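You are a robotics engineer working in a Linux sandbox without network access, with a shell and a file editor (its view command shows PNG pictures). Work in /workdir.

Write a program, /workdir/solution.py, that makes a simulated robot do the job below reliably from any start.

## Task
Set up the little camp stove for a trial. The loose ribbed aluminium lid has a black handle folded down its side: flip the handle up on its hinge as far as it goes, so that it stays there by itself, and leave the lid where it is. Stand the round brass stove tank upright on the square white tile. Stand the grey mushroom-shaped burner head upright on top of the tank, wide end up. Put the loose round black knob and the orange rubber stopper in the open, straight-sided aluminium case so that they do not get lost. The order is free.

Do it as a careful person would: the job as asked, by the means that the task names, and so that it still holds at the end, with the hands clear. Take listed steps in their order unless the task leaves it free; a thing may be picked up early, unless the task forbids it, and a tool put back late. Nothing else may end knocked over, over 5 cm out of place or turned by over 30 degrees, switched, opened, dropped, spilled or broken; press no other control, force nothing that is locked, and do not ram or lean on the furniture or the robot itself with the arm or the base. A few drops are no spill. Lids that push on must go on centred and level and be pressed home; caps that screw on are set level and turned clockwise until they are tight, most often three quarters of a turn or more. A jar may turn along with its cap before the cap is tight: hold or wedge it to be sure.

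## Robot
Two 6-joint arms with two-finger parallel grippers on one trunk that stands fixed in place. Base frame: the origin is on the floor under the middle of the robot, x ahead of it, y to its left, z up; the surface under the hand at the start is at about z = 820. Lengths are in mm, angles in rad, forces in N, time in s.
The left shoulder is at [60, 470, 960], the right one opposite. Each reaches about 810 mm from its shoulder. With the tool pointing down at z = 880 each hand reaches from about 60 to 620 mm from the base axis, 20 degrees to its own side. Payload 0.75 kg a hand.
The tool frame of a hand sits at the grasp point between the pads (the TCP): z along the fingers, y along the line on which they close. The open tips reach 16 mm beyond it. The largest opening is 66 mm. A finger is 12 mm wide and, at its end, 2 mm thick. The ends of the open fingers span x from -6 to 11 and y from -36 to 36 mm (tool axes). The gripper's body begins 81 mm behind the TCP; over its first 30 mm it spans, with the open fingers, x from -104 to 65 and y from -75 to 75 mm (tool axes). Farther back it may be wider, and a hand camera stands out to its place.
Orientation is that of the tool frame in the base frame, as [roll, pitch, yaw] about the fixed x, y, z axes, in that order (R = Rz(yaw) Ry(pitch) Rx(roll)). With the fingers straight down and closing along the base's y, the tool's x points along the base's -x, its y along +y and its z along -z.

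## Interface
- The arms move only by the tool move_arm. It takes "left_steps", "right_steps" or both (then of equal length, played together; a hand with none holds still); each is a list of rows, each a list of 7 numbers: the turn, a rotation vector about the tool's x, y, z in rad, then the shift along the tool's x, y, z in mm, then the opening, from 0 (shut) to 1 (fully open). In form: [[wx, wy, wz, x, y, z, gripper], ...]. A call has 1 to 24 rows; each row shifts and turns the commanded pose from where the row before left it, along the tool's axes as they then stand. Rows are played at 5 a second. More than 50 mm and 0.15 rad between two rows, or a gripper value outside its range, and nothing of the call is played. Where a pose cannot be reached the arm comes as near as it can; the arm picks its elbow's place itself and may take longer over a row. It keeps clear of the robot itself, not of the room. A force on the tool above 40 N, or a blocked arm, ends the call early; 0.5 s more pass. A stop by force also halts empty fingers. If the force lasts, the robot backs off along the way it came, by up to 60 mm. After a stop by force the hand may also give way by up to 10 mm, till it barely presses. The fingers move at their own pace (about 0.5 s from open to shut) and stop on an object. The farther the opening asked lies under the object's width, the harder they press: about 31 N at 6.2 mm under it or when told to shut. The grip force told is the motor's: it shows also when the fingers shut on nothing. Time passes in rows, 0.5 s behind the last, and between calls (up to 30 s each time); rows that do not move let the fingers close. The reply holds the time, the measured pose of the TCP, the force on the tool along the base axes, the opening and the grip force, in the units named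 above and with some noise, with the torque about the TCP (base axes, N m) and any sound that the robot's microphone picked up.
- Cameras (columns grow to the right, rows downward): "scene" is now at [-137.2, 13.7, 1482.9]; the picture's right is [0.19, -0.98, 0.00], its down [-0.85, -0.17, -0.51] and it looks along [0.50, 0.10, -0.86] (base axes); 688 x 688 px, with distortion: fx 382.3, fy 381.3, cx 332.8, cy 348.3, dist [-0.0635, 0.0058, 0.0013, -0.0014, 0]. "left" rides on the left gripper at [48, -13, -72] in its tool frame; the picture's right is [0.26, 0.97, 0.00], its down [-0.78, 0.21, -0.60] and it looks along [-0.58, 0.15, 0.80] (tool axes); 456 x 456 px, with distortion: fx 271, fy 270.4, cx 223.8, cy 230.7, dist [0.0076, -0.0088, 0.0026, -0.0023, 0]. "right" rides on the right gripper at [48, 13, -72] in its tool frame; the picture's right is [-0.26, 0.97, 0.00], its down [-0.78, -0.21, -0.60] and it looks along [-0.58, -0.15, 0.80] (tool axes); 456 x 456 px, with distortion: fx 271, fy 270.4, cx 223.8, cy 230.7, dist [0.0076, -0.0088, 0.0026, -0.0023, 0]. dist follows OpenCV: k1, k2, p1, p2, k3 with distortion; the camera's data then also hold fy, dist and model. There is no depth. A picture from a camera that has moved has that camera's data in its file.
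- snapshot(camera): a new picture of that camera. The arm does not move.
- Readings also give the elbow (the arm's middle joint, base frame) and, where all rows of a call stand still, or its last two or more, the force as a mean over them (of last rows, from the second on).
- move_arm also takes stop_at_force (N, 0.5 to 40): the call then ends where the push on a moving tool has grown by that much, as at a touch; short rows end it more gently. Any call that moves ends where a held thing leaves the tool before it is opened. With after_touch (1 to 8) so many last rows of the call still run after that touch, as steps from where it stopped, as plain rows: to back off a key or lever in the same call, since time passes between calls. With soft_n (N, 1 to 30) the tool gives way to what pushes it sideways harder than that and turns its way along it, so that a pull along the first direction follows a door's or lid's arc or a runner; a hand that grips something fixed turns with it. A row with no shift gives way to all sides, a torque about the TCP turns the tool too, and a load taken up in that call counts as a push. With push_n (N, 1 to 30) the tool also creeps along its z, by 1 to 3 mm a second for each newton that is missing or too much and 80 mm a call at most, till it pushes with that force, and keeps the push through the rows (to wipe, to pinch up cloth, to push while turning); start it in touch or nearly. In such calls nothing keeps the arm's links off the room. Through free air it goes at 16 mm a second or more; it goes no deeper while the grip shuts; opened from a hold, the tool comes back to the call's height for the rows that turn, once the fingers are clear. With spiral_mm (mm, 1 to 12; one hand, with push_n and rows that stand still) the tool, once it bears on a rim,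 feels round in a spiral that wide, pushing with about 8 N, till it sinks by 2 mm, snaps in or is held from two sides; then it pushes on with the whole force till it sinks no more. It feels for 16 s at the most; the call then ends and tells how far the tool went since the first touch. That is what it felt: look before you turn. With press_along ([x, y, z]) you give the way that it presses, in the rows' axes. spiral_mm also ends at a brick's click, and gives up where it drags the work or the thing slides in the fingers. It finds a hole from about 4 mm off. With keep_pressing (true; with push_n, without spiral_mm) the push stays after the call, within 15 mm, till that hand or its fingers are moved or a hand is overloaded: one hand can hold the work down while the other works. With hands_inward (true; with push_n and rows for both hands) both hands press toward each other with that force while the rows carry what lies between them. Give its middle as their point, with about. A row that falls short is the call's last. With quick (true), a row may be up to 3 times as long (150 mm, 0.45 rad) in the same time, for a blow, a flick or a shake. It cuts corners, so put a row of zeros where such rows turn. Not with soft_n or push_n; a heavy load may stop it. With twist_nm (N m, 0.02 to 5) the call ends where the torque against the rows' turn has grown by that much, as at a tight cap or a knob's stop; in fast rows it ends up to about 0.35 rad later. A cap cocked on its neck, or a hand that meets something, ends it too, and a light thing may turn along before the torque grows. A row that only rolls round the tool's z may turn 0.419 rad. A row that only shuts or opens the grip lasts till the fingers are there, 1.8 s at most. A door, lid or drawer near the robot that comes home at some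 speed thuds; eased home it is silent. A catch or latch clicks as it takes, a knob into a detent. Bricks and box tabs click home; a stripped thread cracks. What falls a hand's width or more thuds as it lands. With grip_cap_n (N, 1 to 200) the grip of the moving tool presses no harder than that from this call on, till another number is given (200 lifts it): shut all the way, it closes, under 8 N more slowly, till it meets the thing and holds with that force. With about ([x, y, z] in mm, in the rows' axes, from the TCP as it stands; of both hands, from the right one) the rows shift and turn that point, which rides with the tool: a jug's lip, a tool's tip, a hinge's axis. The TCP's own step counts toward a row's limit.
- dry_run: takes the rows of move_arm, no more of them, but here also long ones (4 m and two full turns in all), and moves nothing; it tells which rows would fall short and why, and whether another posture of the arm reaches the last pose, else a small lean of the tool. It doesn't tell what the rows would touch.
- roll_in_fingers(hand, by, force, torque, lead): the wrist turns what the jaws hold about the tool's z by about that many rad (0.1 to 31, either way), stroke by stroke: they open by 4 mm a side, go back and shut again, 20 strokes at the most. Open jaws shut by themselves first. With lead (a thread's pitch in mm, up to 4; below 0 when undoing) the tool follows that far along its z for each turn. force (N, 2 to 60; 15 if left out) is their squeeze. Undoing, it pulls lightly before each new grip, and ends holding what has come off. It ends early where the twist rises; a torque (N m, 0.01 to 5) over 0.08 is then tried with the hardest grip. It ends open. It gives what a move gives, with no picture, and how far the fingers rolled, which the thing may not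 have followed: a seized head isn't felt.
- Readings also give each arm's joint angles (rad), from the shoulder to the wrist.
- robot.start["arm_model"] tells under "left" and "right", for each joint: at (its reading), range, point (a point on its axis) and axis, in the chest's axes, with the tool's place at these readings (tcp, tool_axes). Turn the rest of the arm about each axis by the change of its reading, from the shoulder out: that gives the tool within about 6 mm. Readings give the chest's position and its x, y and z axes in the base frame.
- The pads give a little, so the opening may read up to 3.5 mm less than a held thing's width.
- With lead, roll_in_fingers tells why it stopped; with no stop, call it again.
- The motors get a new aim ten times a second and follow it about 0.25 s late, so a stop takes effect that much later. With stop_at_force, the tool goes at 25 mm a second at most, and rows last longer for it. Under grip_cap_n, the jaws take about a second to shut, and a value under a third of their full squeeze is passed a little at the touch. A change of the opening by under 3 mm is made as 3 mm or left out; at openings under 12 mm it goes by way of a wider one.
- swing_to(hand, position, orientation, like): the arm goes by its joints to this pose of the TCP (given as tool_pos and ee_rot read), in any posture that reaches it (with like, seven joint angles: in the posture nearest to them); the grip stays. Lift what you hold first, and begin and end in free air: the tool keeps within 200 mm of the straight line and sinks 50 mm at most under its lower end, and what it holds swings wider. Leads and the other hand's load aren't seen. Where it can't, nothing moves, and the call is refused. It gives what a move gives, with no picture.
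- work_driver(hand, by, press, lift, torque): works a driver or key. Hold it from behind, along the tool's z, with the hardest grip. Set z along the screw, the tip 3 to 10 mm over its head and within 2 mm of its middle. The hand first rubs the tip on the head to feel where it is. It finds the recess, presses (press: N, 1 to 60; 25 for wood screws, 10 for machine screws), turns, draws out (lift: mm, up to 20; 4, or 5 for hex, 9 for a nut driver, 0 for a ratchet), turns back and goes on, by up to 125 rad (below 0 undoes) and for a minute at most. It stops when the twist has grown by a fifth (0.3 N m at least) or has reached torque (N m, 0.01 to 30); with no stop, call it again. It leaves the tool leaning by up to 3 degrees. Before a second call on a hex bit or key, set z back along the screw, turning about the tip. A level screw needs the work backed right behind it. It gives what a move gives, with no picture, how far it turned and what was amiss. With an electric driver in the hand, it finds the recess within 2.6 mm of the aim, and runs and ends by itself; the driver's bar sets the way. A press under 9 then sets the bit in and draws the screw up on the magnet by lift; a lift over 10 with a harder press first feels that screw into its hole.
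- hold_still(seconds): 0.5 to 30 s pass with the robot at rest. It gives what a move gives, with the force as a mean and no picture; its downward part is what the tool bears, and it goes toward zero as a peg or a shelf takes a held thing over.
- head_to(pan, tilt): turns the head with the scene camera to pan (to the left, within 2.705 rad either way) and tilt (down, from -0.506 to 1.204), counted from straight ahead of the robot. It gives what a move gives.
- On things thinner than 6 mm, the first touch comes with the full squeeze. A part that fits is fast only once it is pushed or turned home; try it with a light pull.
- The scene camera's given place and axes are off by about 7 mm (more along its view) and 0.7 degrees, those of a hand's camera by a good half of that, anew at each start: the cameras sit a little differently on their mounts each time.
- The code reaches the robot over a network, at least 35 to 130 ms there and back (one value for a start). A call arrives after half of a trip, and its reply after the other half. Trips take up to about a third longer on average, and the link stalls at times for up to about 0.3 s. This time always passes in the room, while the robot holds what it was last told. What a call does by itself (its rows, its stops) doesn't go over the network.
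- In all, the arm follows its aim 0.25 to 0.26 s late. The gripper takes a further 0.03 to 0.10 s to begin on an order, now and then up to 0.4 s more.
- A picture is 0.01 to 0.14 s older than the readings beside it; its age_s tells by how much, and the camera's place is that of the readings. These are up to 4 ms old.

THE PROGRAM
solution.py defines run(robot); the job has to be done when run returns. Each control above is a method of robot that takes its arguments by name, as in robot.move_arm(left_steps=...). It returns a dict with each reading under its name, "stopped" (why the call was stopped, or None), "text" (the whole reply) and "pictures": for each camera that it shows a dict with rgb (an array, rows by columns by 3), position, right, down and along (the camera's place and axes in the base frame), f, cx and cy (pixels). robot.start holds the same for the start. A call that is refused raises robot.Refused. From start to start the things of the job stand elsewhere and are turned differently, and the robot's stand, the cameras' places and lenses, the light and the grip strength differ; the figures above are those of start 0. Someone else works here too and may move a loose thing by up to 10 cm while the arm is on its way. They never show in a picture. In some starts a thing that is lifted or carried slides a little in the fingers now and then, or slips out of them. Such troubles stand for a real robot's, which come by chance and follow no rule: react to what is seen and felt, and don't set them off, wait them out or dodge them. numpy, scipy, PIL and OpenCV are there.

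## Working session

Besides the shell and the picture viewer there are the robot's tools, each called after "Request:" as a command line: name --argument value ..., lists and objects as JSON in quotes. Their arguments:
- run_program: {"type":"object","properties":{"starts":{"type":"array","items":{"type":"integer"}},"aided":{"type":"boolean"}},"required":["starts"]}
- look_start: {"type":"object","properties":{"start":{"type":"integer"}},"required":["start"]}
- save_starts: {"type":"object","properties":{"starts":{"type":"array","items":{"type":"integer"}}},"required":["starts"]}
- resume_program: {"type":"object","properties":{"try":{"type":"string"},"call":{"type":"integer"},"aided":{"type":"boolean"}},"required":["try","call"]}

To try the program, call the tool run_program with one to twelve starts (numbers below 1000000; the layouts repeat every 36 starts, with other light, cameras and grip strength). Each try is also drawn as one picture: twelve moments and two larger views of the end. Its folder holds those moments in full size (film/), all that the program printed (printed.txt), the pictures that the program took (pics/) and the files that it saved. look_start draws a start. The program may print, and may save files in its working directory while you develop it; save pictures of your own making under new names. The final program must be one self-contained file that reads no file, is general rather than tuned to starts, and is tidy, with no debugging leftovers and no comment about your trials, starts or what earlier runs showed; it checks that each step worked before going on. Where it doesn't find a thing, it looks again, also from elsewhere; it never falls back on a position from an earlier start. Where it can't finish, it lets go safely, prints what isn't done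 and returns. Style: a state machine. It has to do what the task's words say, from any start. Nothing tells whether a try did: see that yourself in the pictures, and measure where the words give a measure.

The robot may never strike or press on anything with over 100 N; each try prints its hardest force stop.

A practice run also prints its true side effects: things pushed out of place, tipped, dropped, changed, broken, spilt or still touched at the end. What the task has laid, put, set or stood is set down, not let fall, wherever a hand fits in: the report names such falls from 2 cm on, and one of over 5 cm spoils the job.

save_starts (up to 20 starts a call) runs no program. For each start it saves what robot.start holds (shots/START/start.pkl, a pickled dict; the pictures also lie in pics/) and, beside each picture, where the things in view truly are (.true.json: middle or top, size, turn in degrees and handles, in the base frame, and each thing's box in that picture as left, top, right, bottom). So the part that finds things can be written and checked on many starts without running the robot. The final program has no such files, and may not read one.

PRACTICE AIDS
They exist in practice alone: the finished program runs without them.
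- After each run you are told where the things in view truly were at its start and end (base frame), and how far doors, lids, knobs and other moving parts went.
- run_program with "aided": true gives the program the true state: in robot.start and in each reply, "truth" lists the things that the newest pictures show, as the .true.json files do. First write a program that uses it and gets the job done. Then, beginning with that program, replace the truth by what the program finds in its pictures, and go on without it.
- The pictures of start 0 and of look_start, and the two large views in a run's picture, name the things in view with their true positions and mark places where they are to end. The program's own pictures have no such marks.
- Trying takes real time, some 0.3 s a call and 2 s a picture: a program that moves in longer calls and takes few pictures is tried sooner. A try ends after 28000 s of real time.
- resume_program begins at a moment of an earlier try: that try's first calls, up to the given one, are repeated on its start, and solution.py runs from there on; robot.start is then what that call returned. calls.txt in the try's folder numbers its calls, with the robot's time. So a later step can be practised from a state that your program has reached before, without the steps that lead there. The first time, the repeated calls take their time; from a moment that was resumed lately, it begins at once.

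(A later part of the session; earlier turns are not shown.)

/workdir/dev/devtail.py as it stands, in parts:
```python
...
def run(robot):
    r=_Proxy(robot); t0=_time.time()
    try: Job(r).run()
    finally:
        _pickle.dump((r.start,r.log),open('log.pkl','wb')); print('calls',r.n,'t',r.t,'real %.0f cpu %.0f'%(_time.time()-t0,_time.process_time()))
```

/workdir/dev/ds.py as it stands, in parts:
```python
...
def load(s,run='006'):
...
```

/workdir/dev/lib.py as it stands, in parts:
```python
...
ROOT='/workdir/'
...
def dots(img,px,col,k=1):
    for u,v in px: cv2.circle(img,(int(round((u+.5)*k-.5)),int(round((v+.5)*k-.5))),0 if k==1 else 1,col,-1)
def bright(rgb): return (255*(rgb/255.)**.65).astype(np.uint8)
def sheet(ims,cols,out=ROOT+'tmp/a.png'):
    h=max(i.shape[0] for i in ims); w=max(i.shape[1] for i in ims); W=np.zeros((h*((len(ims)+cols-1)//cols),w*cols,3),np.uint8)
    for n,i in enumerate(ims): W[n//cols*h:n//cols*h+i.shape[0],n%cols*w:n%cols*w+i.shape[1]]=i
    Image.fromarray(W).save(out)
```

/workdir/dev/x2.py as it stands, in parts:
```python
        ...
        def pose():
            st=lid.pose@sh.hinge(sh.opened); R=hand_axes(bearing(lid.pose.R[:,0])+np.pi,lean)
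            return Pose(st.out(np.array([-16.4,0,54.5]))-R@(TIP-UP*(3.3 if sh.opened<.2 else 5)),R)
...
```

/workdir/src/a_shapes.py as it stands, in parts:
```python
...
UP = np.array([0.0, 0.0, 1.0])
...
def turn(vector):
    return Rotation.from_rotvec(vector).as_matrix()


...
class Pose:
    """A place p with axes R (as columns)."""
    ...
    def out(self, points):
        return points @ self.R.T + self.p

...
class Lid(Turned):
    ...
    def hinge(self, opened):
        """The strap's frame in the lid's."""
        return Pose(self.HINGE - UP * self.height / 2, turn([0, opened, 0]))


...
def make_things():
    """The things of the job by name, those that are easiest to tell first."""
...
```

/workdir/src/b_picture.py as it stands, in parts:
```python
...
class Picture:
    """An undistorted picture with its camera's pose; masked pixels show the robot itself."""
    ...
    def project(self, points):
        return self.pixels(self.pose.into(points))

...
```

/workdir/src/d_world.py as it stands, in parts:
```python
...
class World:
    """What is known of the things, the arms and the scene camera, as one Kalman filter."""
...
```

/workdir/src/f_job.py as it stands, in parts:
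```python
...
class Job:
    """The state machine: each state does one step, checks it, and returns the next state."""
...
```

Request:
run_program --starts '[10,12,15,21,22,29]' --aided true

```text
start 10: the program ran to its end; ended at 84 s after 40 calls; force stops 0; side effects: ribbed tin handle was not taken as far as it goes; picture: runs/012_start10/film.png
truly, at the start (base frame, mm): stove case handle middle [338.0, -161.0, 860.0], turned to -0.0 degrees (shut 0.0, open 90.0); stove knob middle [249.0, -173.0, 829.0], turned 16.0 degrees; ribbed stove case middle [442.0, 57.0, 857.0], turned 89.0 degrees; rubber stopper middle [317.0, 82.0, 833.0], turned 47.0 degrees; small brass stove tank middle [281.0, -12.0, 853.0], turned 33.0 degrees; glue drip tile middle [303.0, 311.0, 823.0], turned 155.0 degrees; stove burner head middle [317.0, 189.0, 845.0], turned -180.0 degrees; ribbed stove case cover middle [390.0, -150.0, 849.0], turned -90.0 degrees; pump plunger middle [530.0, -50.0, 830.0], slid to 0.0 (shut 0.0, open 90.0); wire brush middle [450.0, -370.0, 840.0], turned -82.0 degrees; brass hand pump middle [530.0, 20.0, 830.0], turned 90.0 degrees; lighter trigger middle [574.0, -59.0, 829.0], slid to -0.0 (shut 0.0, open 9.0); filler cap middle [563.0, 347.0, 968.0], turned -90.0 degrees; long gas lighter middle [586.0, -83.0, 829.0], turned -90.0 degrees; fuel valve wheel middle [654.0, 274.0, 989.0], turned to 0.0 degrees (shut 0.0, open 180.0); looped generator tube middle [630.0, 346.0, 1069.0], turned -90.0 degrees
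truly, at the end (base frame, mm): stove case handle middle [307.0, -167.0, 838.0], turned to 73.7 degrees (shut 0.0, open 90.0); stove knob middle [249.0, -173.0, 829.0], turned 16.0 degrees; ribbed stove case middle [442.0, 57.0, 857.0], turned 89.0 degrees; rubber stopper middle [317.0, 82.0, 833.0], turned 47.0 degrees; small brass stove tank middle [281.0, -12.0, 853.0], turned 33.0 degrees; glue drip tile middle [303.0, 311.0, 823.0], turned 155.0 degrees; stove burner head middle [317.0, 189.0, 845.0], turned -180.0 degrees; ribbed stove case cover middle [395.0, -146.0, 849.0], turned -89.0 degrees; wire brush middle [450.0, -370.0, 840.0], turned -82.0 degrees; pump plunger middle [530.0, -50.0, 830.0], slid to 0.0 (shut 0.0, open 90.0); brass hand pump middle [530.0, 20.0, 830.0], turned 90.0 degrees; lighter trigger middle [574.0, -59.0, 829.0], slid to -0.0 (shut 0.0, open 9.0); filler cap middle [563.0, 347.0, 968.0], turned -90.0 degrees; long gas lighter middle [586.0, -83.0, 829.0], turned -90.0 degrees; looped generator tube middle [630.0, 346.0, 1069.0], turned -90.0 degrees; generator jam nut middle [642.0, 344.0, 1023.0], turned to 0.0 degrees (shut 0.0, open 1440.0)
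truly, parts that move: stove case handle turns from 0 (shut) to 90 (open) degrees: -0 at the start, -0 to 73.7 on the way, 73.7 at the end; pump plunger slides from 0 (shut) to 90 (open) mm: 0 at the start, 0 to 0 on the way, 0 at the end; lighter trigger slides from 0 (shut) to 9 (open) mm: -0 at the start, -0 to -0 on the way, -0 at the end; fuel valve wheel turns from 0 (shut) to 180 (open) degrees: 0 at the start, 0 to 0 on the way, 0 at the end; generator jam nut turns from 0 (shut) to 1440 (open) degrees: 0 at the start, 0 to 0 on the way, 0 at the end
pinched  now 41.8 piv [335.0, -162.0, 825.0] axis [0.25, -0.97, 0.0] lid [391.0, -147.0, 849.0] tilt 0 gap 2.8 tip [ 315.6 -167.8  874.2]
   est hook [ 314.7 -167.4  876.1] plan (np.float64(3.141592653589793), np.float64(0.2)) 0.48000000000000004
swung    now 71.0 piv [336.0, -160.0, 828.0] axis [0.23, -0.97, 0.0] lid [393.0, -146.0, 851.0] tilt 2 gap 2.8 tip [ 297.1 -172.3  860.8]
opened   now 73.7 piv [339.0, -159.0, 824.0] axis [0.23, -0.97, 0.0] lid [395.0, -146.0, 849.0] tilt 0 gap 23.8 tip [ 297.  -172.1  860.9]
back     now 73.7 piv [339.0, -159.0, 824.0] axis [0.23, -0.97, 0.0] lid [395.0, -146.0, 849.0] tilt 0 gap 23.8 tip [ 269.3 -180.2  892.1]
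not done: the lid's handle is not seen at its stop
calls 40 t 83.4 real 128 cpu 18

start 12: the program ran to its end; ended at 83 s after 39 calls; force stops 0; side effects: none; picture: runs/012_start12/film.png
truly, at the start (base frame, mm): stove case handle middle [338.0, -162.0, 860.0], turned to -0.0 degrees (shut 0.0, open 90.0); stove knob middle [245.0, -111.0, 829.0], turned 48.0 degrees; ribbed stove case middle [441.0, 8.0, 857.0], turned 87.0 degrees; rubber stopper middle [360.0, 162.0, 833.0], turned 138.0 degrees; small brass stove tank middle [247.0, -34.0, 853.0], turned 92.0 degrees; glue drip tile middle [334.0, 335.0, 823.0], turned -158.0 degrees; stove burner head middle [247.0, 142.0, 845.0], turned -25.0 degrees; ribbed stove case cover middle [390.0, -150.0, 849.0], turned -90.0 degrees; pump plunger middle [530.0, -50.0, 830.0], slid to 0.0 (shut 0.0, open 90.0); brass hand pump middle [530.0, 20.0, 830.0], turned 90.0 degrees; filler cap middle [563.0, 347.0, 968.0], turned -90.0 degrees; lighter trigger middle [574.0, -59.0, 829.0], slid to -0.0 (shut 0.0, open 9.0); long gas lighter middle [586.0, -83.0, 829.0], turned -90.0 degrees; fuel valve wheel middle [654.0, 274.0, 989.0], turned to 0.0 degrees (shut 0.0, open 180.0); wire brush middle [450.0, -370.0, 840.0], turned -82.0 degrees; looped generator tube middle [630.0, 346.0, 1069.0], turned -90.0 degrees
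truly, at the end (base frame, mm): stove case handle middle [306.0, -169.0, 828.0], turned to 90.0 degrees (shut 0.0, open 90.0); stove knob middle [245.0, -111.0, 829.0], turned 48.0 degrees; ribbed stove case middle [441.0, 8.0, 857.0], turned 87.0 degrees; rubber stopper middle [360.0, 162.0, 833.0], turned 138.0 degrees; small brass stove tank middle [247.0, -34.0, 853.0], turned 92.0 degrees; glue drip tile middle [334.0, 335.0, 823.0], turned -158.0 degrees; stove burner head middle [247.0, 142.0, 845.0], turned -25.0 degrees; ribbed stove case cover middle [397.0, -151.0, 849.0], turned -91.0 degrees; wire brush middle [450.0, -370.0, 840.0], turned -82.0 degrees; pump plunger middle [530.0, -50.0, 830.0], slid to 0.0 (shut 0.0, open 90.0); brass hand pump middle [530.0, 20.0, 830.0], turned 90.0 degrees; lighter trigger middle [574.0, -59.0, 829.0], slid to -0.0 (shut 0.0, open 9.0); filler cap middle [563.0, 347.0, 968.0], turned -90.0 degrees; long gas lighter middle [586.0, -83.0, 829.0], turned -90.0 degrees; looped generator tube middle [630.0, 346.0, 1069.0], turned -90.0 degrees; generator jam nut middle [642.0, 343.0, 1023.0], turned to 0.0 degrees (shut 0.0, open 1440.0)
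truly, parts that move: stove case handle turns from 0 (shut) to 90 (open) degrees: -0 at the start, -0 to 90 on the way, 90 at the end; pump plunger slides from 0 (shut) to 90 (open) mm: 0 at the start, 0 to 0 on the way, 0 at the end; lighter trigger slides from 0 (shut) to 9 (open) mm: -0 at the start, -0 to -0 on the way, -0 at the end; fuel valve wheel turns from 0 (shut) to 180 (open) degrees: 0 at the start, 0 to 0 on the way, 0 at the end; generator jam nut turns from 0 (shut) to 1440 (open) degrees: 0 at the start, 0 to 0 on the way, 0 at the end; lantern bail turns from 0 (shut) to 160 (open) degrees: -0 at the start, -0 to -0 on the way, -0 at the end
pinched  now 42.8 piv [337.0, -163.0, 824.0] axis [0.21, -0.98, 0.0] lid [393.0, -151.0, 849.0] tilt 0 gap 2.7 tip [ 309.5 -165.7  874.3]
   est hook [ 309.4 -164.7  875.4] plan (np.float64(3.141592653589793), np.float64(-0.3)) 0.9013826207224778
swung    now 90.0 piv [341.0, -163.0, 824.0] axis [0.2, -0.98, 0.01] lid [397.0, -151.0, 850.0] tilt 1 gap 2.7 tip [ 283.2 -171.5  838.2]
opened   now 90.0 piv [341.0, -162.0, 824.0] axis [0.2, -0.98, 0.0] lid [397.0, -151.0, 849.0] tilt 0 gap 23.7 tip [ 283.  -171.3  838.3]
back     now 90.0 piv [341.0, -162.0, 824.0] axis [0.2, -0.98, 0.0] lid [397.0, -151.0, 849.0] tilt 0 gap 23.7 tip [ 258.8 -178.   874.8]
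not done: the lid's handle is not seen at its stop
calls 39 t 82.8 real 125 cpu 18

start 15: the program ran to its end; ended at 77 s after 35 calls; force stops 0; side effects: ribbed tin handle was not taken as far as it goes; picture: runs/012_start15/film.png
truly, at the start (base frame, mm): stove case handle middle [338.0, -161.0, 860.0], turned to -0.0 degrees (shut 0.0, open 90.0); stove knob middle [256.0, -191.0, 829.0], turned 149.0 degrees; ribbed stove case middle [425.0, 28.0, 857.0], turned 5.0 degrees; rubber stopper middle [272.0, 41.0, 833.0], turned -87.0 degrees; small brass stove tank middle [288.0, -30.0, 853.0], turned 134.0 degrees; glue drip tile middle [427.0, 170.0, 823.0], turned -149.0 degrees; stove burner head middle [273.0, 188.0, 845.0], turned -125.0 degrees; ribbed stove case cover middle [390.0, -150.0, 849.0], turned -90.0 degrees; brass hand pump middle [530.0, 20.0, 830.0], turned 90.0 degrees; filler cap middle [563.0, 347.0, 968.0], turned -90.0 degrees; pump plunger middle [530.0, -50.0, 830.0], slid to 0.0 (shut 0.0, open 90.0); wire brush middle [450.0, -370.0, 840.0], turned -82.0 degrees; fuel valve wheel middle [654.0, 274.0, 989.0], turned to 0.0 degrees (shut 0.0, open 180.0); lighter trigger middle [574.0, -59.0, 829.0], slid to -0.0 (shut 0.0, open 9.0); long gas lighter middle [586.0, -83.0, 829.0], turned -90.0 degrees; looped generator tube middle [630.0, 346.0, 1069.0], turned -90.0 degrees
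truly, at the end (base frame, mm): stove case handle middle [306.0, -167.0, 839.0], turned to 73.2 degrees (shut 0.0, open 90.0); stove knob middle [256.0, -191.0, 829.0], turned 149.0 degrees; ribbed stove case middle [425.0, 28.0, 857.0], turned 5.0 degrees; rubber stopper middle [272.0, 41.0, 833.0], turned -87.0 degrees; small brass stove tank middle [288.0, -30.0, 853.0], turned 134.0 degrees; glue drip tile middle [427.0, 170.0, 823.0], turned -149.0 degrees; stove burner head middle [273.0, 188.0, 845.0], turned -125.0 degrees; ribbed stove case cover middle [393.0, -145.0, 849.0], turned -88.0 degrees; wire brush middle [450.0, -370.0, 840.0], turned -82.0 degrees; pump plunger middle [530.0, -50.0, 830.0], slid to 0.0 (shut 0.0, open 90.0); brass hand pump middle [530.0, 20.0, 830.0], turned 90.0 degrees; filler cap middle [563.0, 347.0, 968.0], turned -90.0 degrees; long gas lighter middle [586.0, -83.0, 829.0], turned -90.0 degrees; looped generator tube middle [630.0, 346.0, 1069.0], turned -90.0 degrees; generator jam nut middle [642.0, 344.0, 1023.0], turned to 0.0 degrees (shut 0.0, open 1440.0); lantern mantle middle [651.0, 374.0, 1089.0], turned -90.0 degrees
truly, parts that move: stove case handle turns from 0 (shut) to 90 (open) degrees: -0 at the start, -0 to 73.2 on the way, 73.2 at the end; pump plunger slides from 0 (shut) to 90 (open) mm: 0 at the start, 0 to 0 on the way, 0 at the end; fuel valve wheel turns from 0 (shut) to 180 (open) degrees: 0 at the start, 0 to 0 on the way, 0 at the end; lighter trigger slides from 0 (shut) to 9 (open) mm: -0 at the start, -0 to -0 on the way, -0 at the end; generator jam nut turns from 0 (shut) to 1440 (open) degrees: 0 at the start, 0 to 0 on the way, 0 at the end
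pinched  now 42.1 piv [335.0, -162.0, 824.0] axis [0.24, -0.97, 0.0] lid [391.0, -148.0, 849.0] tilt 0 gap 2.9 tip [ 302.7 -164.4  874.7]
   est hook [ 301.9 -164.6  875.7] plan (np.float64(3.141592653589793), np.float64(0.2)) 0.48000000000000004
swung    now 71.7 piv [337.0, -160.0, 827.0] axis [0.25, -0.97, 0.0] lid [393.0, -146.0, 851.0] tilt 2 gap 2.9 tip [ 284.3 -170.   858.9]
opened   now 73.2 piv [338.0, -159.0, 824.0] axis [0.25, -0.97, 0.0] lid [393.0, -145.0, 849.0] tilt 0 gap 23.8 tip [ 283.8 -170.5  858.5]
back     now 73.2 piv [338.0, -159.0, 824.0] axis [0.25, -0.97, 0.0] lid [393.0, -145.0, 849.0] tilt 0 gap 23.8 tip [ 256.7 -175.7  893.8]
not done: the lid's handle is not seen at its stop
calls 35 t 76.9 real 121 cpu 18

start 21: the program ran to its end; ended at 82 s after 39 calls; force stops 0; side effects: ribbed tin handle was not taken as far as it goes; picture: runs/012_start21/film.png
truly, at the start (base frame, mm): stove case handle middle [338.0, -162.0, 860.0], turned to -0.0 degrees (shut 0.0, open 90.0); stove knob middle [258.0, -165.0, 829.0], turned -133.0 degrees; ribbed stove case middle [401.0, 62.0, 857.0], turned -19.0 degrees; rubber stopper middle [240.0, 75.0, 833.0], turned -164.0 degrees; small brass stove tank middle [286.0, -12.0, 853.0], turned -85.0 degrees; glue drip tile middle [395.0, 319.0, 823.0], turned 38.0 degrees; stove burner head middle [335.0, 208.0, 845.0], turned -149.0 degrees; ribbed stove case cover middle [390.0, -150.0, 849.0], turned -90.0 degrees; pump plunger middle [530.0, -50.0, 830.0], slid to 0.0 (shut 0.0, open 90.0); brass hand pump middle [530.0, 20.0, 830.0], turned 90.0 degrees; filler cap middle [563.0, 347.0, 968.0], turned -90.0 degrees; lighter trigger middle [574.0, -59.0, 829.0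], slid to -0.0 (shut 0.0, open 9.0); long gas lighter middle [586.0, -83.0, 829.0], turned -90.0 degrees; fuel valve wheel middle [654.0, 274.0, 989.0], turned to 0.0 degrees (shut 0.0, open 180.0); looped generator tube middle [630.0, 346.0, 1069.0], turned -90.0 degrees; lantern mantle middle [651.0, 331.0, 1088.0], turned -90.0 degrees
truly, at the end (base frame, mm): stove case handle middle [313.0, -168.0, 837.0], turned to 76.4 degrees (shut 0.0, open 90.0); stove knob middle [258.0, -165.0, 829.0], turned -133.0 degrees; ribbed stove case middle [401.0, 62.0, 857.0], turned -19.0 degrees; rubber stopper middle [240.0, 75.0, 833.0], turned -164.0 degrees; small brass stove tank middle [286.0, -12.0, 853.0], turned -85.0 degrees; glue drip tile middle [395.0, 319.0, 823.0], turned 38.0 degrees; stove burner head middle [335.0, 208.0, 845.0], turned -149.0 degrees; ribbed stove case cover middle [401.0, -146.0, 849.0], turned -89.0 degrees; wire brush middle [450.0, -370.0, 840.0], turned -82.0 degrees; pump plunger middle [530.0, -50.0, 830.0], slid to 0.0 (shut 0.0, open 90.0); filler cap middle [563.0, 347.0, 968.0], turned -90.0 degrees; brass hand pump middle [530.0, 20.0, 830.0], turned 90.0 degrees; lighter trigger middle [574.0, -59.0, 829.0], slid to -0.0 (shut 0.0, open 9.0); long gas lighter middle [586.0, -83.0, 829.0], turned -90.0 degrees; looped generator tube middle [630.0, 346.0, 1069.0], turned -90.0 degrees; lantern mantle middle [651.0, 374.0, 1089.0], turned -90.0 degrees
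truly, parts that move: stove case handle turns from 0 (shut) to 90 (open) degrees: -0 at the start, -0 to 76.4 on the way, 76.4 at the end; pump plunger slides from 0 (shut) to 90 (open) mm: 0 at the start, 0 to 0 on the way, 0 at the end; lighter trigger slides from 0 (shut) to 9 (open) mm: -0 at the start, -0 to -0 on the way, -0 at the end; fuel valve wheel turns from 0 (shut) to 180 (open) degrees: 0 at the start, 0 to 0 on the way, 0 at the end; lantern bail turns from 0 (shut) to 160 (open) degrees: -0 at the start, -0 to -0 on the way, -0 at the end
pinched  now 45.1 piv [341.0, -162.0, 824.0] axis [0.24, -0.97, 0.0] lid [397.0, -148.0, 849.0] tilt 0 gap 2.5 tip [ 305.4 -161.3  874.3]
   est hook [ 304.3 -160.3  876. ] plan (np.float64(3.141592653589793), np.float64(0.2)) 0.48000000000000004
swung    now 74.4 piv [343.0, -160.0, 828.0] axis [0.24, -0.97, 0.0] lid [400.0, -146.0, 851.0] tilt 2 gap 2.5 tip [ 287.1 -166.1  860.1]
opened   now 76.4 piv [345.0, -160.0, 824.0] axis [0.24, -0.97, 0.0] lid [401.0, -146.0, 849.0] tilt 0 gap 23.6 tip [ 287.3 -167.1  859.2]
back     now 76.4 piv [345.0, -160.0, 824.0] axis [0.24, -0.97, 0.0] lid [401.0, -146.0, 849.0] tilt 0 gap 23.6 tip [ 258.2 -172.5  895.9]
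not done: the lid's handle is not seen at its stop
calls 39 t 81.9 real 113 cpu 18

start 22: the program ran to its end; ended at 101 s after 47 calls; force stops 0; side effects: none; picture: runs/012_start22/film.png
truly, at the start (base frame, mm): stove case handle middle [338.0, -112.0, 860.0], turned to -0.0 degrees (shut 0.0, open 90.0); stove knob middle [244.0, -74.0, 829.0], turned 130.0 degrees; ribbed stove case middle [414.0, 166.0, 857.0], turned -69.0 degrees; rubber stopper middle [361.0, 70.0, 833.0], turned -107.0 degrees; small brass stove tank middle [260.0, 36.0, 853.0], turned -13.0 degrees; glue drip tile middle [310.0, 346.0, 823.0], turned -176.0 degrees; stove burner head middle [297.0, 237.0, 845.0], turned -45.0 degrees; ribbed stove case cover middle [390.0, -100.0, 849.0], turned -90.0 degrees; filler cap middle [563.0, 397.0, 968.0], turned -90.0 degrees; pump plunger middle [530.0, 0.0, 830.0], slid to 0.0 (shut 0.0, open 90.0); brass hand pump middle [530.0, 70.0, 830.0], turned 90.0 degrees; lighter trigger middle [574.0, -9.0, 829.0], slid to -0.0 (shut 0.0, open 9.0); fuel valve wheel middle [654.0, 324.0, 989.0], turned to 0.0 degrees (shut 0.0, open 180.0); looped generator tube middle [630.0, 396.0, 1069.0], turned -90.0 degrees; lantern mantle middle [651.0, 381.0, 1088.0], turned -90.0 degrees; long gas lighter middle [586.0, -33.0, 829.0], turned -90.0 degrees
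truly, at the end (base frame, mm): stove case handle middle [305.0, -113.0, 828.0], turned to 90.0 degrees (shut 0.0, open 90.0); stove knob middle [244.0, -74.0, 829.0], turned 130.0 degrees; ribbed stove case middle [414.0, 166.0, 857.0], turned -69.0 degrees; rubber stopper middle [361.0, 70.0, 833.0], turned -107.0 degrees; small brass stove tank middle [307.0, -32.0, 853.0], turned -14.0 degrees; glue drip tile middle [310.0, 346.0, 823.0], turned -176.0 degrees; stove burner head middle [297.0, 237.0, 845.0], turned -45.0 degrees; ribbed stove case cover middle [396.0, -95.0, 849.0], turned -91.0 degrees; wire brush middle [450.0, -320.0, 840.0], turned -82.0 degrees; pump plunger middle [530.0, 0.0, 830.0], slid to 0.0 (shut 0.0, open 90.0); filler cap middle [563.0, 397.0, 968.0], turned -90.0 degrees; brass hand pump middle [530.0, 70.0, 830.0], turned 90.0 degrees; lighter trigger middle [574.0, -9.0, 829.0], slid to -0.0 (shut 0.0, open 9.0); long gas lighter middle [586.0, -33.0, 829.0], turned -90.0 degrees; looped generator tube middle [630.0, 396.0, 1069.0], turned -90.0 degrees; lantern mantle middle [651.0, 424.0, 1089.0], turned -90.0 degrees
truly, parts that move: stove case handle turns from 0 (shut) to 90 (open) degrees: -0 at the start, -0 to 90 on the way, 90 at the end; pump plunger slides from 0 (shut) to 90 (open) mm: 0 at the start, 0 to 0 on the way, 0 at the end; lighter trigger slides from 0 (shut) to 9 (open) mm: -0 at the start, -0 to -0 on the way, -0 at the end; fuel valve wheel turns from 0 (shut) to 180 (open) degrees: 0 at the start, 0 to 0 on the way, 0 at the end; generator jam nut turns from 0 (shut) to 1440 (open) degrees: 0 at the start, 0 to 0 on the way, 0 at the end; lantern bail turns from 0 (shut) to 160 (open) degrees: -0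 at the start, -0 to -0 on the way, -0 at the end
pinched  now 42.9 piv [337.0, -109.0, 825.0] axis [0.19, -0.98, 0.0] lid [394.0, -97.0, 849.0] tilt 0 gap 2.5 tip [ 307.2 -112.4  873.9]
   est hook [ 308.6 -111.8  875.8] plan (np.float64(3.141592653589793), np.float64(-0.3)) 0.9164859872103674
swung    now 90.0 piv [340.0, -106.0, 825.0] axis [0.2, -0.98, 0.0] lid [395.0, -94.0, 852.0] tilt 1 gap 2.5 tip [ 279.9 -118.3  836.3]
opened   now 90.0 piv [340.0, -106.0, 824.0] axis [0.2, -0.98, 0.0] lid [396.0, -95.0, 849.0] tilt 0 gap 23.7 tip [ 280.3 -118.3  836.5]
back     now 90.0 piv [340.0, -106.0, 824.0] axis [0.2, -0.98, 0.0] lid [396.0, -95.0, 849.0] tilt 0 gap 23.7 tip [ 254.7 -123.5  872.8]
not done: the lid's handle is not seen at its stop
calls 47 t 101.1 real 143 cpu 17

start 29: the program ran to its end; ended at 115 s after 57 calls; force stops 0; side effects: ribbed tin handle was not taken as far as it goes; picture: runs/012_start29/film.png
truly, at the start (base frame, mm): stove case handle middle [338.0, -161.0, 860.0], turned to -0.0 degrees (shut 0.0, open 90.0); stove knob middle [257.0, -154.0, 829.0], turned -135.0 degrees; ribbed stove case middle [428.0, 61.0, 857.0], turned 56.0 degrees; rubber stopper middle [254.0, 100.0, 833.0], turned -91.0 degrees; small brass stove tank middle [260.0, -70.0, 853.0], turned 91.0 degrees; glue drip tile middle [300.0, 330.0, 823.0], turned 171.0 degrees; stove burner head middle [281.0, 172.0, 845.0], turned -94.0 degrees; ribbed stove case cover middle [390.0, -150.0, 849.0], turned -90.0 degrees; pump plunger middle [530.0, -50.0, 830.0], slid to 0.0 (shut 0.0, open 90.0); wire brush middle [450.0, -370.0, 840.0], turned -82.0 degrees; brass hand pump middle [530.0, 20.0, 830.0], turned 90.0 degrees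; lighter trigger middle [574.0, -59.0, 829.0], slid to -0.0 (shut 0.0, open 9.0); filler cap middle [563.0, 347.0, 968.0], turned -90.0 degrees; long gas lighter middle [586.0, -83.0, 829.0], turned -90.0 degrees; fuel valve wheel middle [654.0, 274.0, 989.0], turned to 0.0 degrees (shut 0.0, open 180.0); looped generator tube middle [630.0, 346.0, 1069.0], turned -90.0 degrees
truly, at the end (base frame, mm): stove case handle middle [308.0, -169.0, 837.0], turned to 76.0 degrees (shut 0.0, open 90.0); stove knob middle [291.0, -211.0, 829.0], turned -132.0 degrees; ribbed stove case middle [428.0, 61.0, 857.0], turned 56.0 degrees; rubber stopper middle [254.0, 100.0, 833.0], turned -91.0 degrees; small brass stove tank middle [260.0, -70.0, 853.0], turned 91.0 degrees; glue drip tile middle [300.0, 330.0, 823.0], turned 171.0 degrees; stove burner head middle [281.0, 172.0, 845.0], turned -94.0 degrees; ribbed stove case cover middle [396.0, -144.0, 849.0], turned -86.0 degrees; wire brush middle [450.0, -370.0, 840.0], turned -82.0 degrees; pump plunger middle [530.0, -50.0, 830.0], slid to 0.0 (shut 0.0, open 90.0); brass hand pump middle [530.0, 20.0, 830.0], turned 90.0 degrees; filler cap middle [563.0, 347.0, 968.0], turned -90.0 degrees; lighter trigger middle [574.0, -59.0, 829.0], slid to -0.0 (shut 0.0, open 9.0); long gas lighter middle [586.0, -83.0, 829.0], turned -90.0 degrees; looped generator tube middle [630.0, 346.0, 1069.0], turned -90.0 degrees; generator jam nut middle [642.0, 344.0, 1023.0], turned to 0.0 degrees (shut 0.0, open 1440.0)
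truly, parts that move: stove case handle turns from 0 (shut) to 90 (open) degrees: -0 at the start, -0 to 76 on the way, 76 at the end; pump plunger slides from 0 (shut) to 90 (open) mm: 0 at the start, 0 to 0 on the way, 0 at the end; lighter trigger slides from 0 (shut) to 9 (open) mm: -0 at the start, -0 to -0 on the way, -0 at the end; fuel valve wheel turns from 0 (shut) to 180 (open) degrees: 0 at the start, 0 to 0 on the way, 0 at the end; generator jam nut turns from 0 (shut) to 1440 (open) degrees: 0 at the start, 0 to 0 on the way, 0 at the end
swing: the right arm stopped: stopped in row 6 (right hand): the held thing left the tool; the commanded pose is now the measured one
pinched  now 44.2 piv [336.0, -162.0, 824.0] axis [0.27, -0.96, 0.0] lid [391.0, -146.0, 849.0] tilt 0 gap 3.1 tip [ 307.7 -167.1  872.8]
   est hook [ 308.3 -166.9  875.1] plan (np.float64(3.141592653589793), np.float64(0.2)) 0.48000000000000004
swung    now 74.1 piv [338.0, -160.0, 828.0] axis [0.28, -0.96, -0.01] lid [394.0, -144.0, 851.0] tilt 2 gap 3.1 tip [ 290.7 -173.2  857.5]
opened   now 76.0 piv [340.0, -160.0, 824.0] axis [0.28, -0.96, 0.0] lid [396.0, -144.0, 849.0] tilt 0 gap 24.1 tip [ 290.3 -173.6  857.1]
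back     now 76.0 piv [340.0, -160.0, 824.0] axis [0.28, -0.96, 0.0] lid [396.0, -144.0, 849.0] tilt 0 gap 24.1 tip [ 263.4 -180.6  893.1]
not done: the lid's handle is not seen at its stop
calls 57 t 115.1 real 156 cpu 23
```

```bash
cd /workdir && cat > dev/replay.py <<'EOF'
# replays logged runs with the current source; collects the strap pictures
from lib import *
import io,contextlib
class Done(BaseException): pass
class Replay:
    Refused=RuntimeError
    def __init__(s,st,log): s.start=st; s.log=log; s.n=0; s.truth={}
    def __getattr__(s,name):
        def call(**k):
            while s.n<len(s.log) and s.log[s.n][0]!=name and s.log[s.n][0]=='snapshot': s.n+=1
            if s.n>=len(s.log) or s.log[s.n][0]!=name: raise Done()
            rep=s.log[s.n][2]; s.n+=1
            for t in rep.get('truth') or []: s.truth[t['name']]=t
            return rep
        return call
if __name__=='__main__':
  for d in sys.argv[1:]:
    st,log=pickle.load(open(ROOT+f'runs/{d}/log.pkl','rb')); r=Replay(st,log); out=[]
    f0=World.find_strap
    def fs(w,pic,yr,*a):
        lid=w.things['lid']; rec=dict(run=d,n=r.n,rgb=pic.rgb,tones=pic.tones,mask=pic.mask,focal=pic.focal,centre=pic.centre,size=pic.size,pose=(pic.pose.p,pic.pose.R),lid=(lid.pose.p,lid.pose.R),opened=lid.shape.opened,yr=yr,orange=a,truth=r.truth.get('stove case handle'),lidtruth=r.truth.get('ribbed stove case cover'))
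        del rec['tones']; out.append(rec); return f0(w,pic,yr,*a)
    World.find_strap=fs
    j=Job(r)
    if d.startswith('012'):
        def ch(): j.thing=j.things['lid']; return j.view_handle
        j.choose=ch
    try: j.run()
    except Done: pass
    World.find_strap=f0
    pickle.dump(out,open(ROOT+f'tmp/strap_{d}.pkl','wb')); print(d,r.n,len(log),len(out),flush=True)
EOF
cd dev; export OMP_NUM_THREADS=1; (python3 replay.py 011_start0 011_start1 011_start6 012_start10 012_start12 012_start15 > ../tmp/o1.txt 2>&1 &  python3 replay.py 011_start9 011_start12 011_start18 012_start21 012_start22 012_start29 > ../tmp/o2.txt 2>&1; wait); cat ../tmp/o1.txt ../tmp/o2.txt
```

```text
approach: something has moved
view_handle: the handle is not seen
011_start0 293 293 21
011_start1 237 237 15
approach: the knob is not seen
011_start6 255 255 17
012_start10 40 40 7
012_start12 39 39 7
012_start15 35 35 7
011_start9 212 212 12
approach: the stopper is not seen
011_start12 211 211 13
release: the right arm stopped: stopped in row 3 (right hand): the force on the tool passed its limit at 40 N (the readings are from after the stop); the commanded pose is now the measured one
set_down: the stopper does not come down to its place
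set_down: the case is not seen
011_start18 257 257 15
012_start21 39 39 7
012_start22 47 47 7
swing: the right arm stopped: stopped in row 6 (right hand): the held thing left the tool; the commanded pose is now the measured one
012_start29 57 57 12
```

```bash
cd /workdir/dev && cat > s1.py <<'EOF'
from lib import *
def load():
    recs=[r for f in sorted(glob.glob(ROOT+'tmp/strap_*.pkl')) for r in pickle.load(open(f,'rb'))]
    for r in recs:
        p=Picture.__new__(Picture); p.rgb=r['rgb']; p.mask=r['mask']; p.focal=r['focal']; p.centre=r['centre']; p.size=r['size']; p.pose=Pose(*r['pose'])
        p.tones=cv2.GaussianBlur(16*np.sqrt(p.rgb.astype(np.float32)+4),(0,0),.7); r['pic']=p
        a=r['truth']['axis']; r['tyaw']=np.arctan2(-a[0],a[1]); r['topen']=np.radians(r['truth']['now'])
        r['kind']='scene' if r['yr']>3 else 'side' if r['yr']>.3 else 'front'
    return recs
if __name__=='__main__':
    lid=make_things()['lid']; sh=lid.shape; ims=[]
    for r in load():
        if r['kind']!='side' or r['topen']<1.4: continue
        p=r['pic']; pose=Pose(r['lid'][0],turn(UP*r['tyaw'])); pts=(pose@sh.hinge(r['topen'])).out(sh.strap); px=p.project(pts); c=px.mean(0).astype(int)
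        im=bright(p.rgb); k=3; x0,y0=np.clip(c-[75,60],0,300); im=cv2.resize(im[y0:y0+120,x0:x0+150],None,fx=k,fy=k,interpolation=cv2.INTER_CUBIC)
        dots(im,px-[x0,y0],(0,255,0),k); cv2.putText(im,r['run'][4:]+' %.0f'%np.degrees(r['topen']),(3,14),0,.5,(255,255,0)); ims.append(im)
    print(len(ims)); sheet(ims[:12],3)
EOF
python3 s1.py
```

```text
12
```

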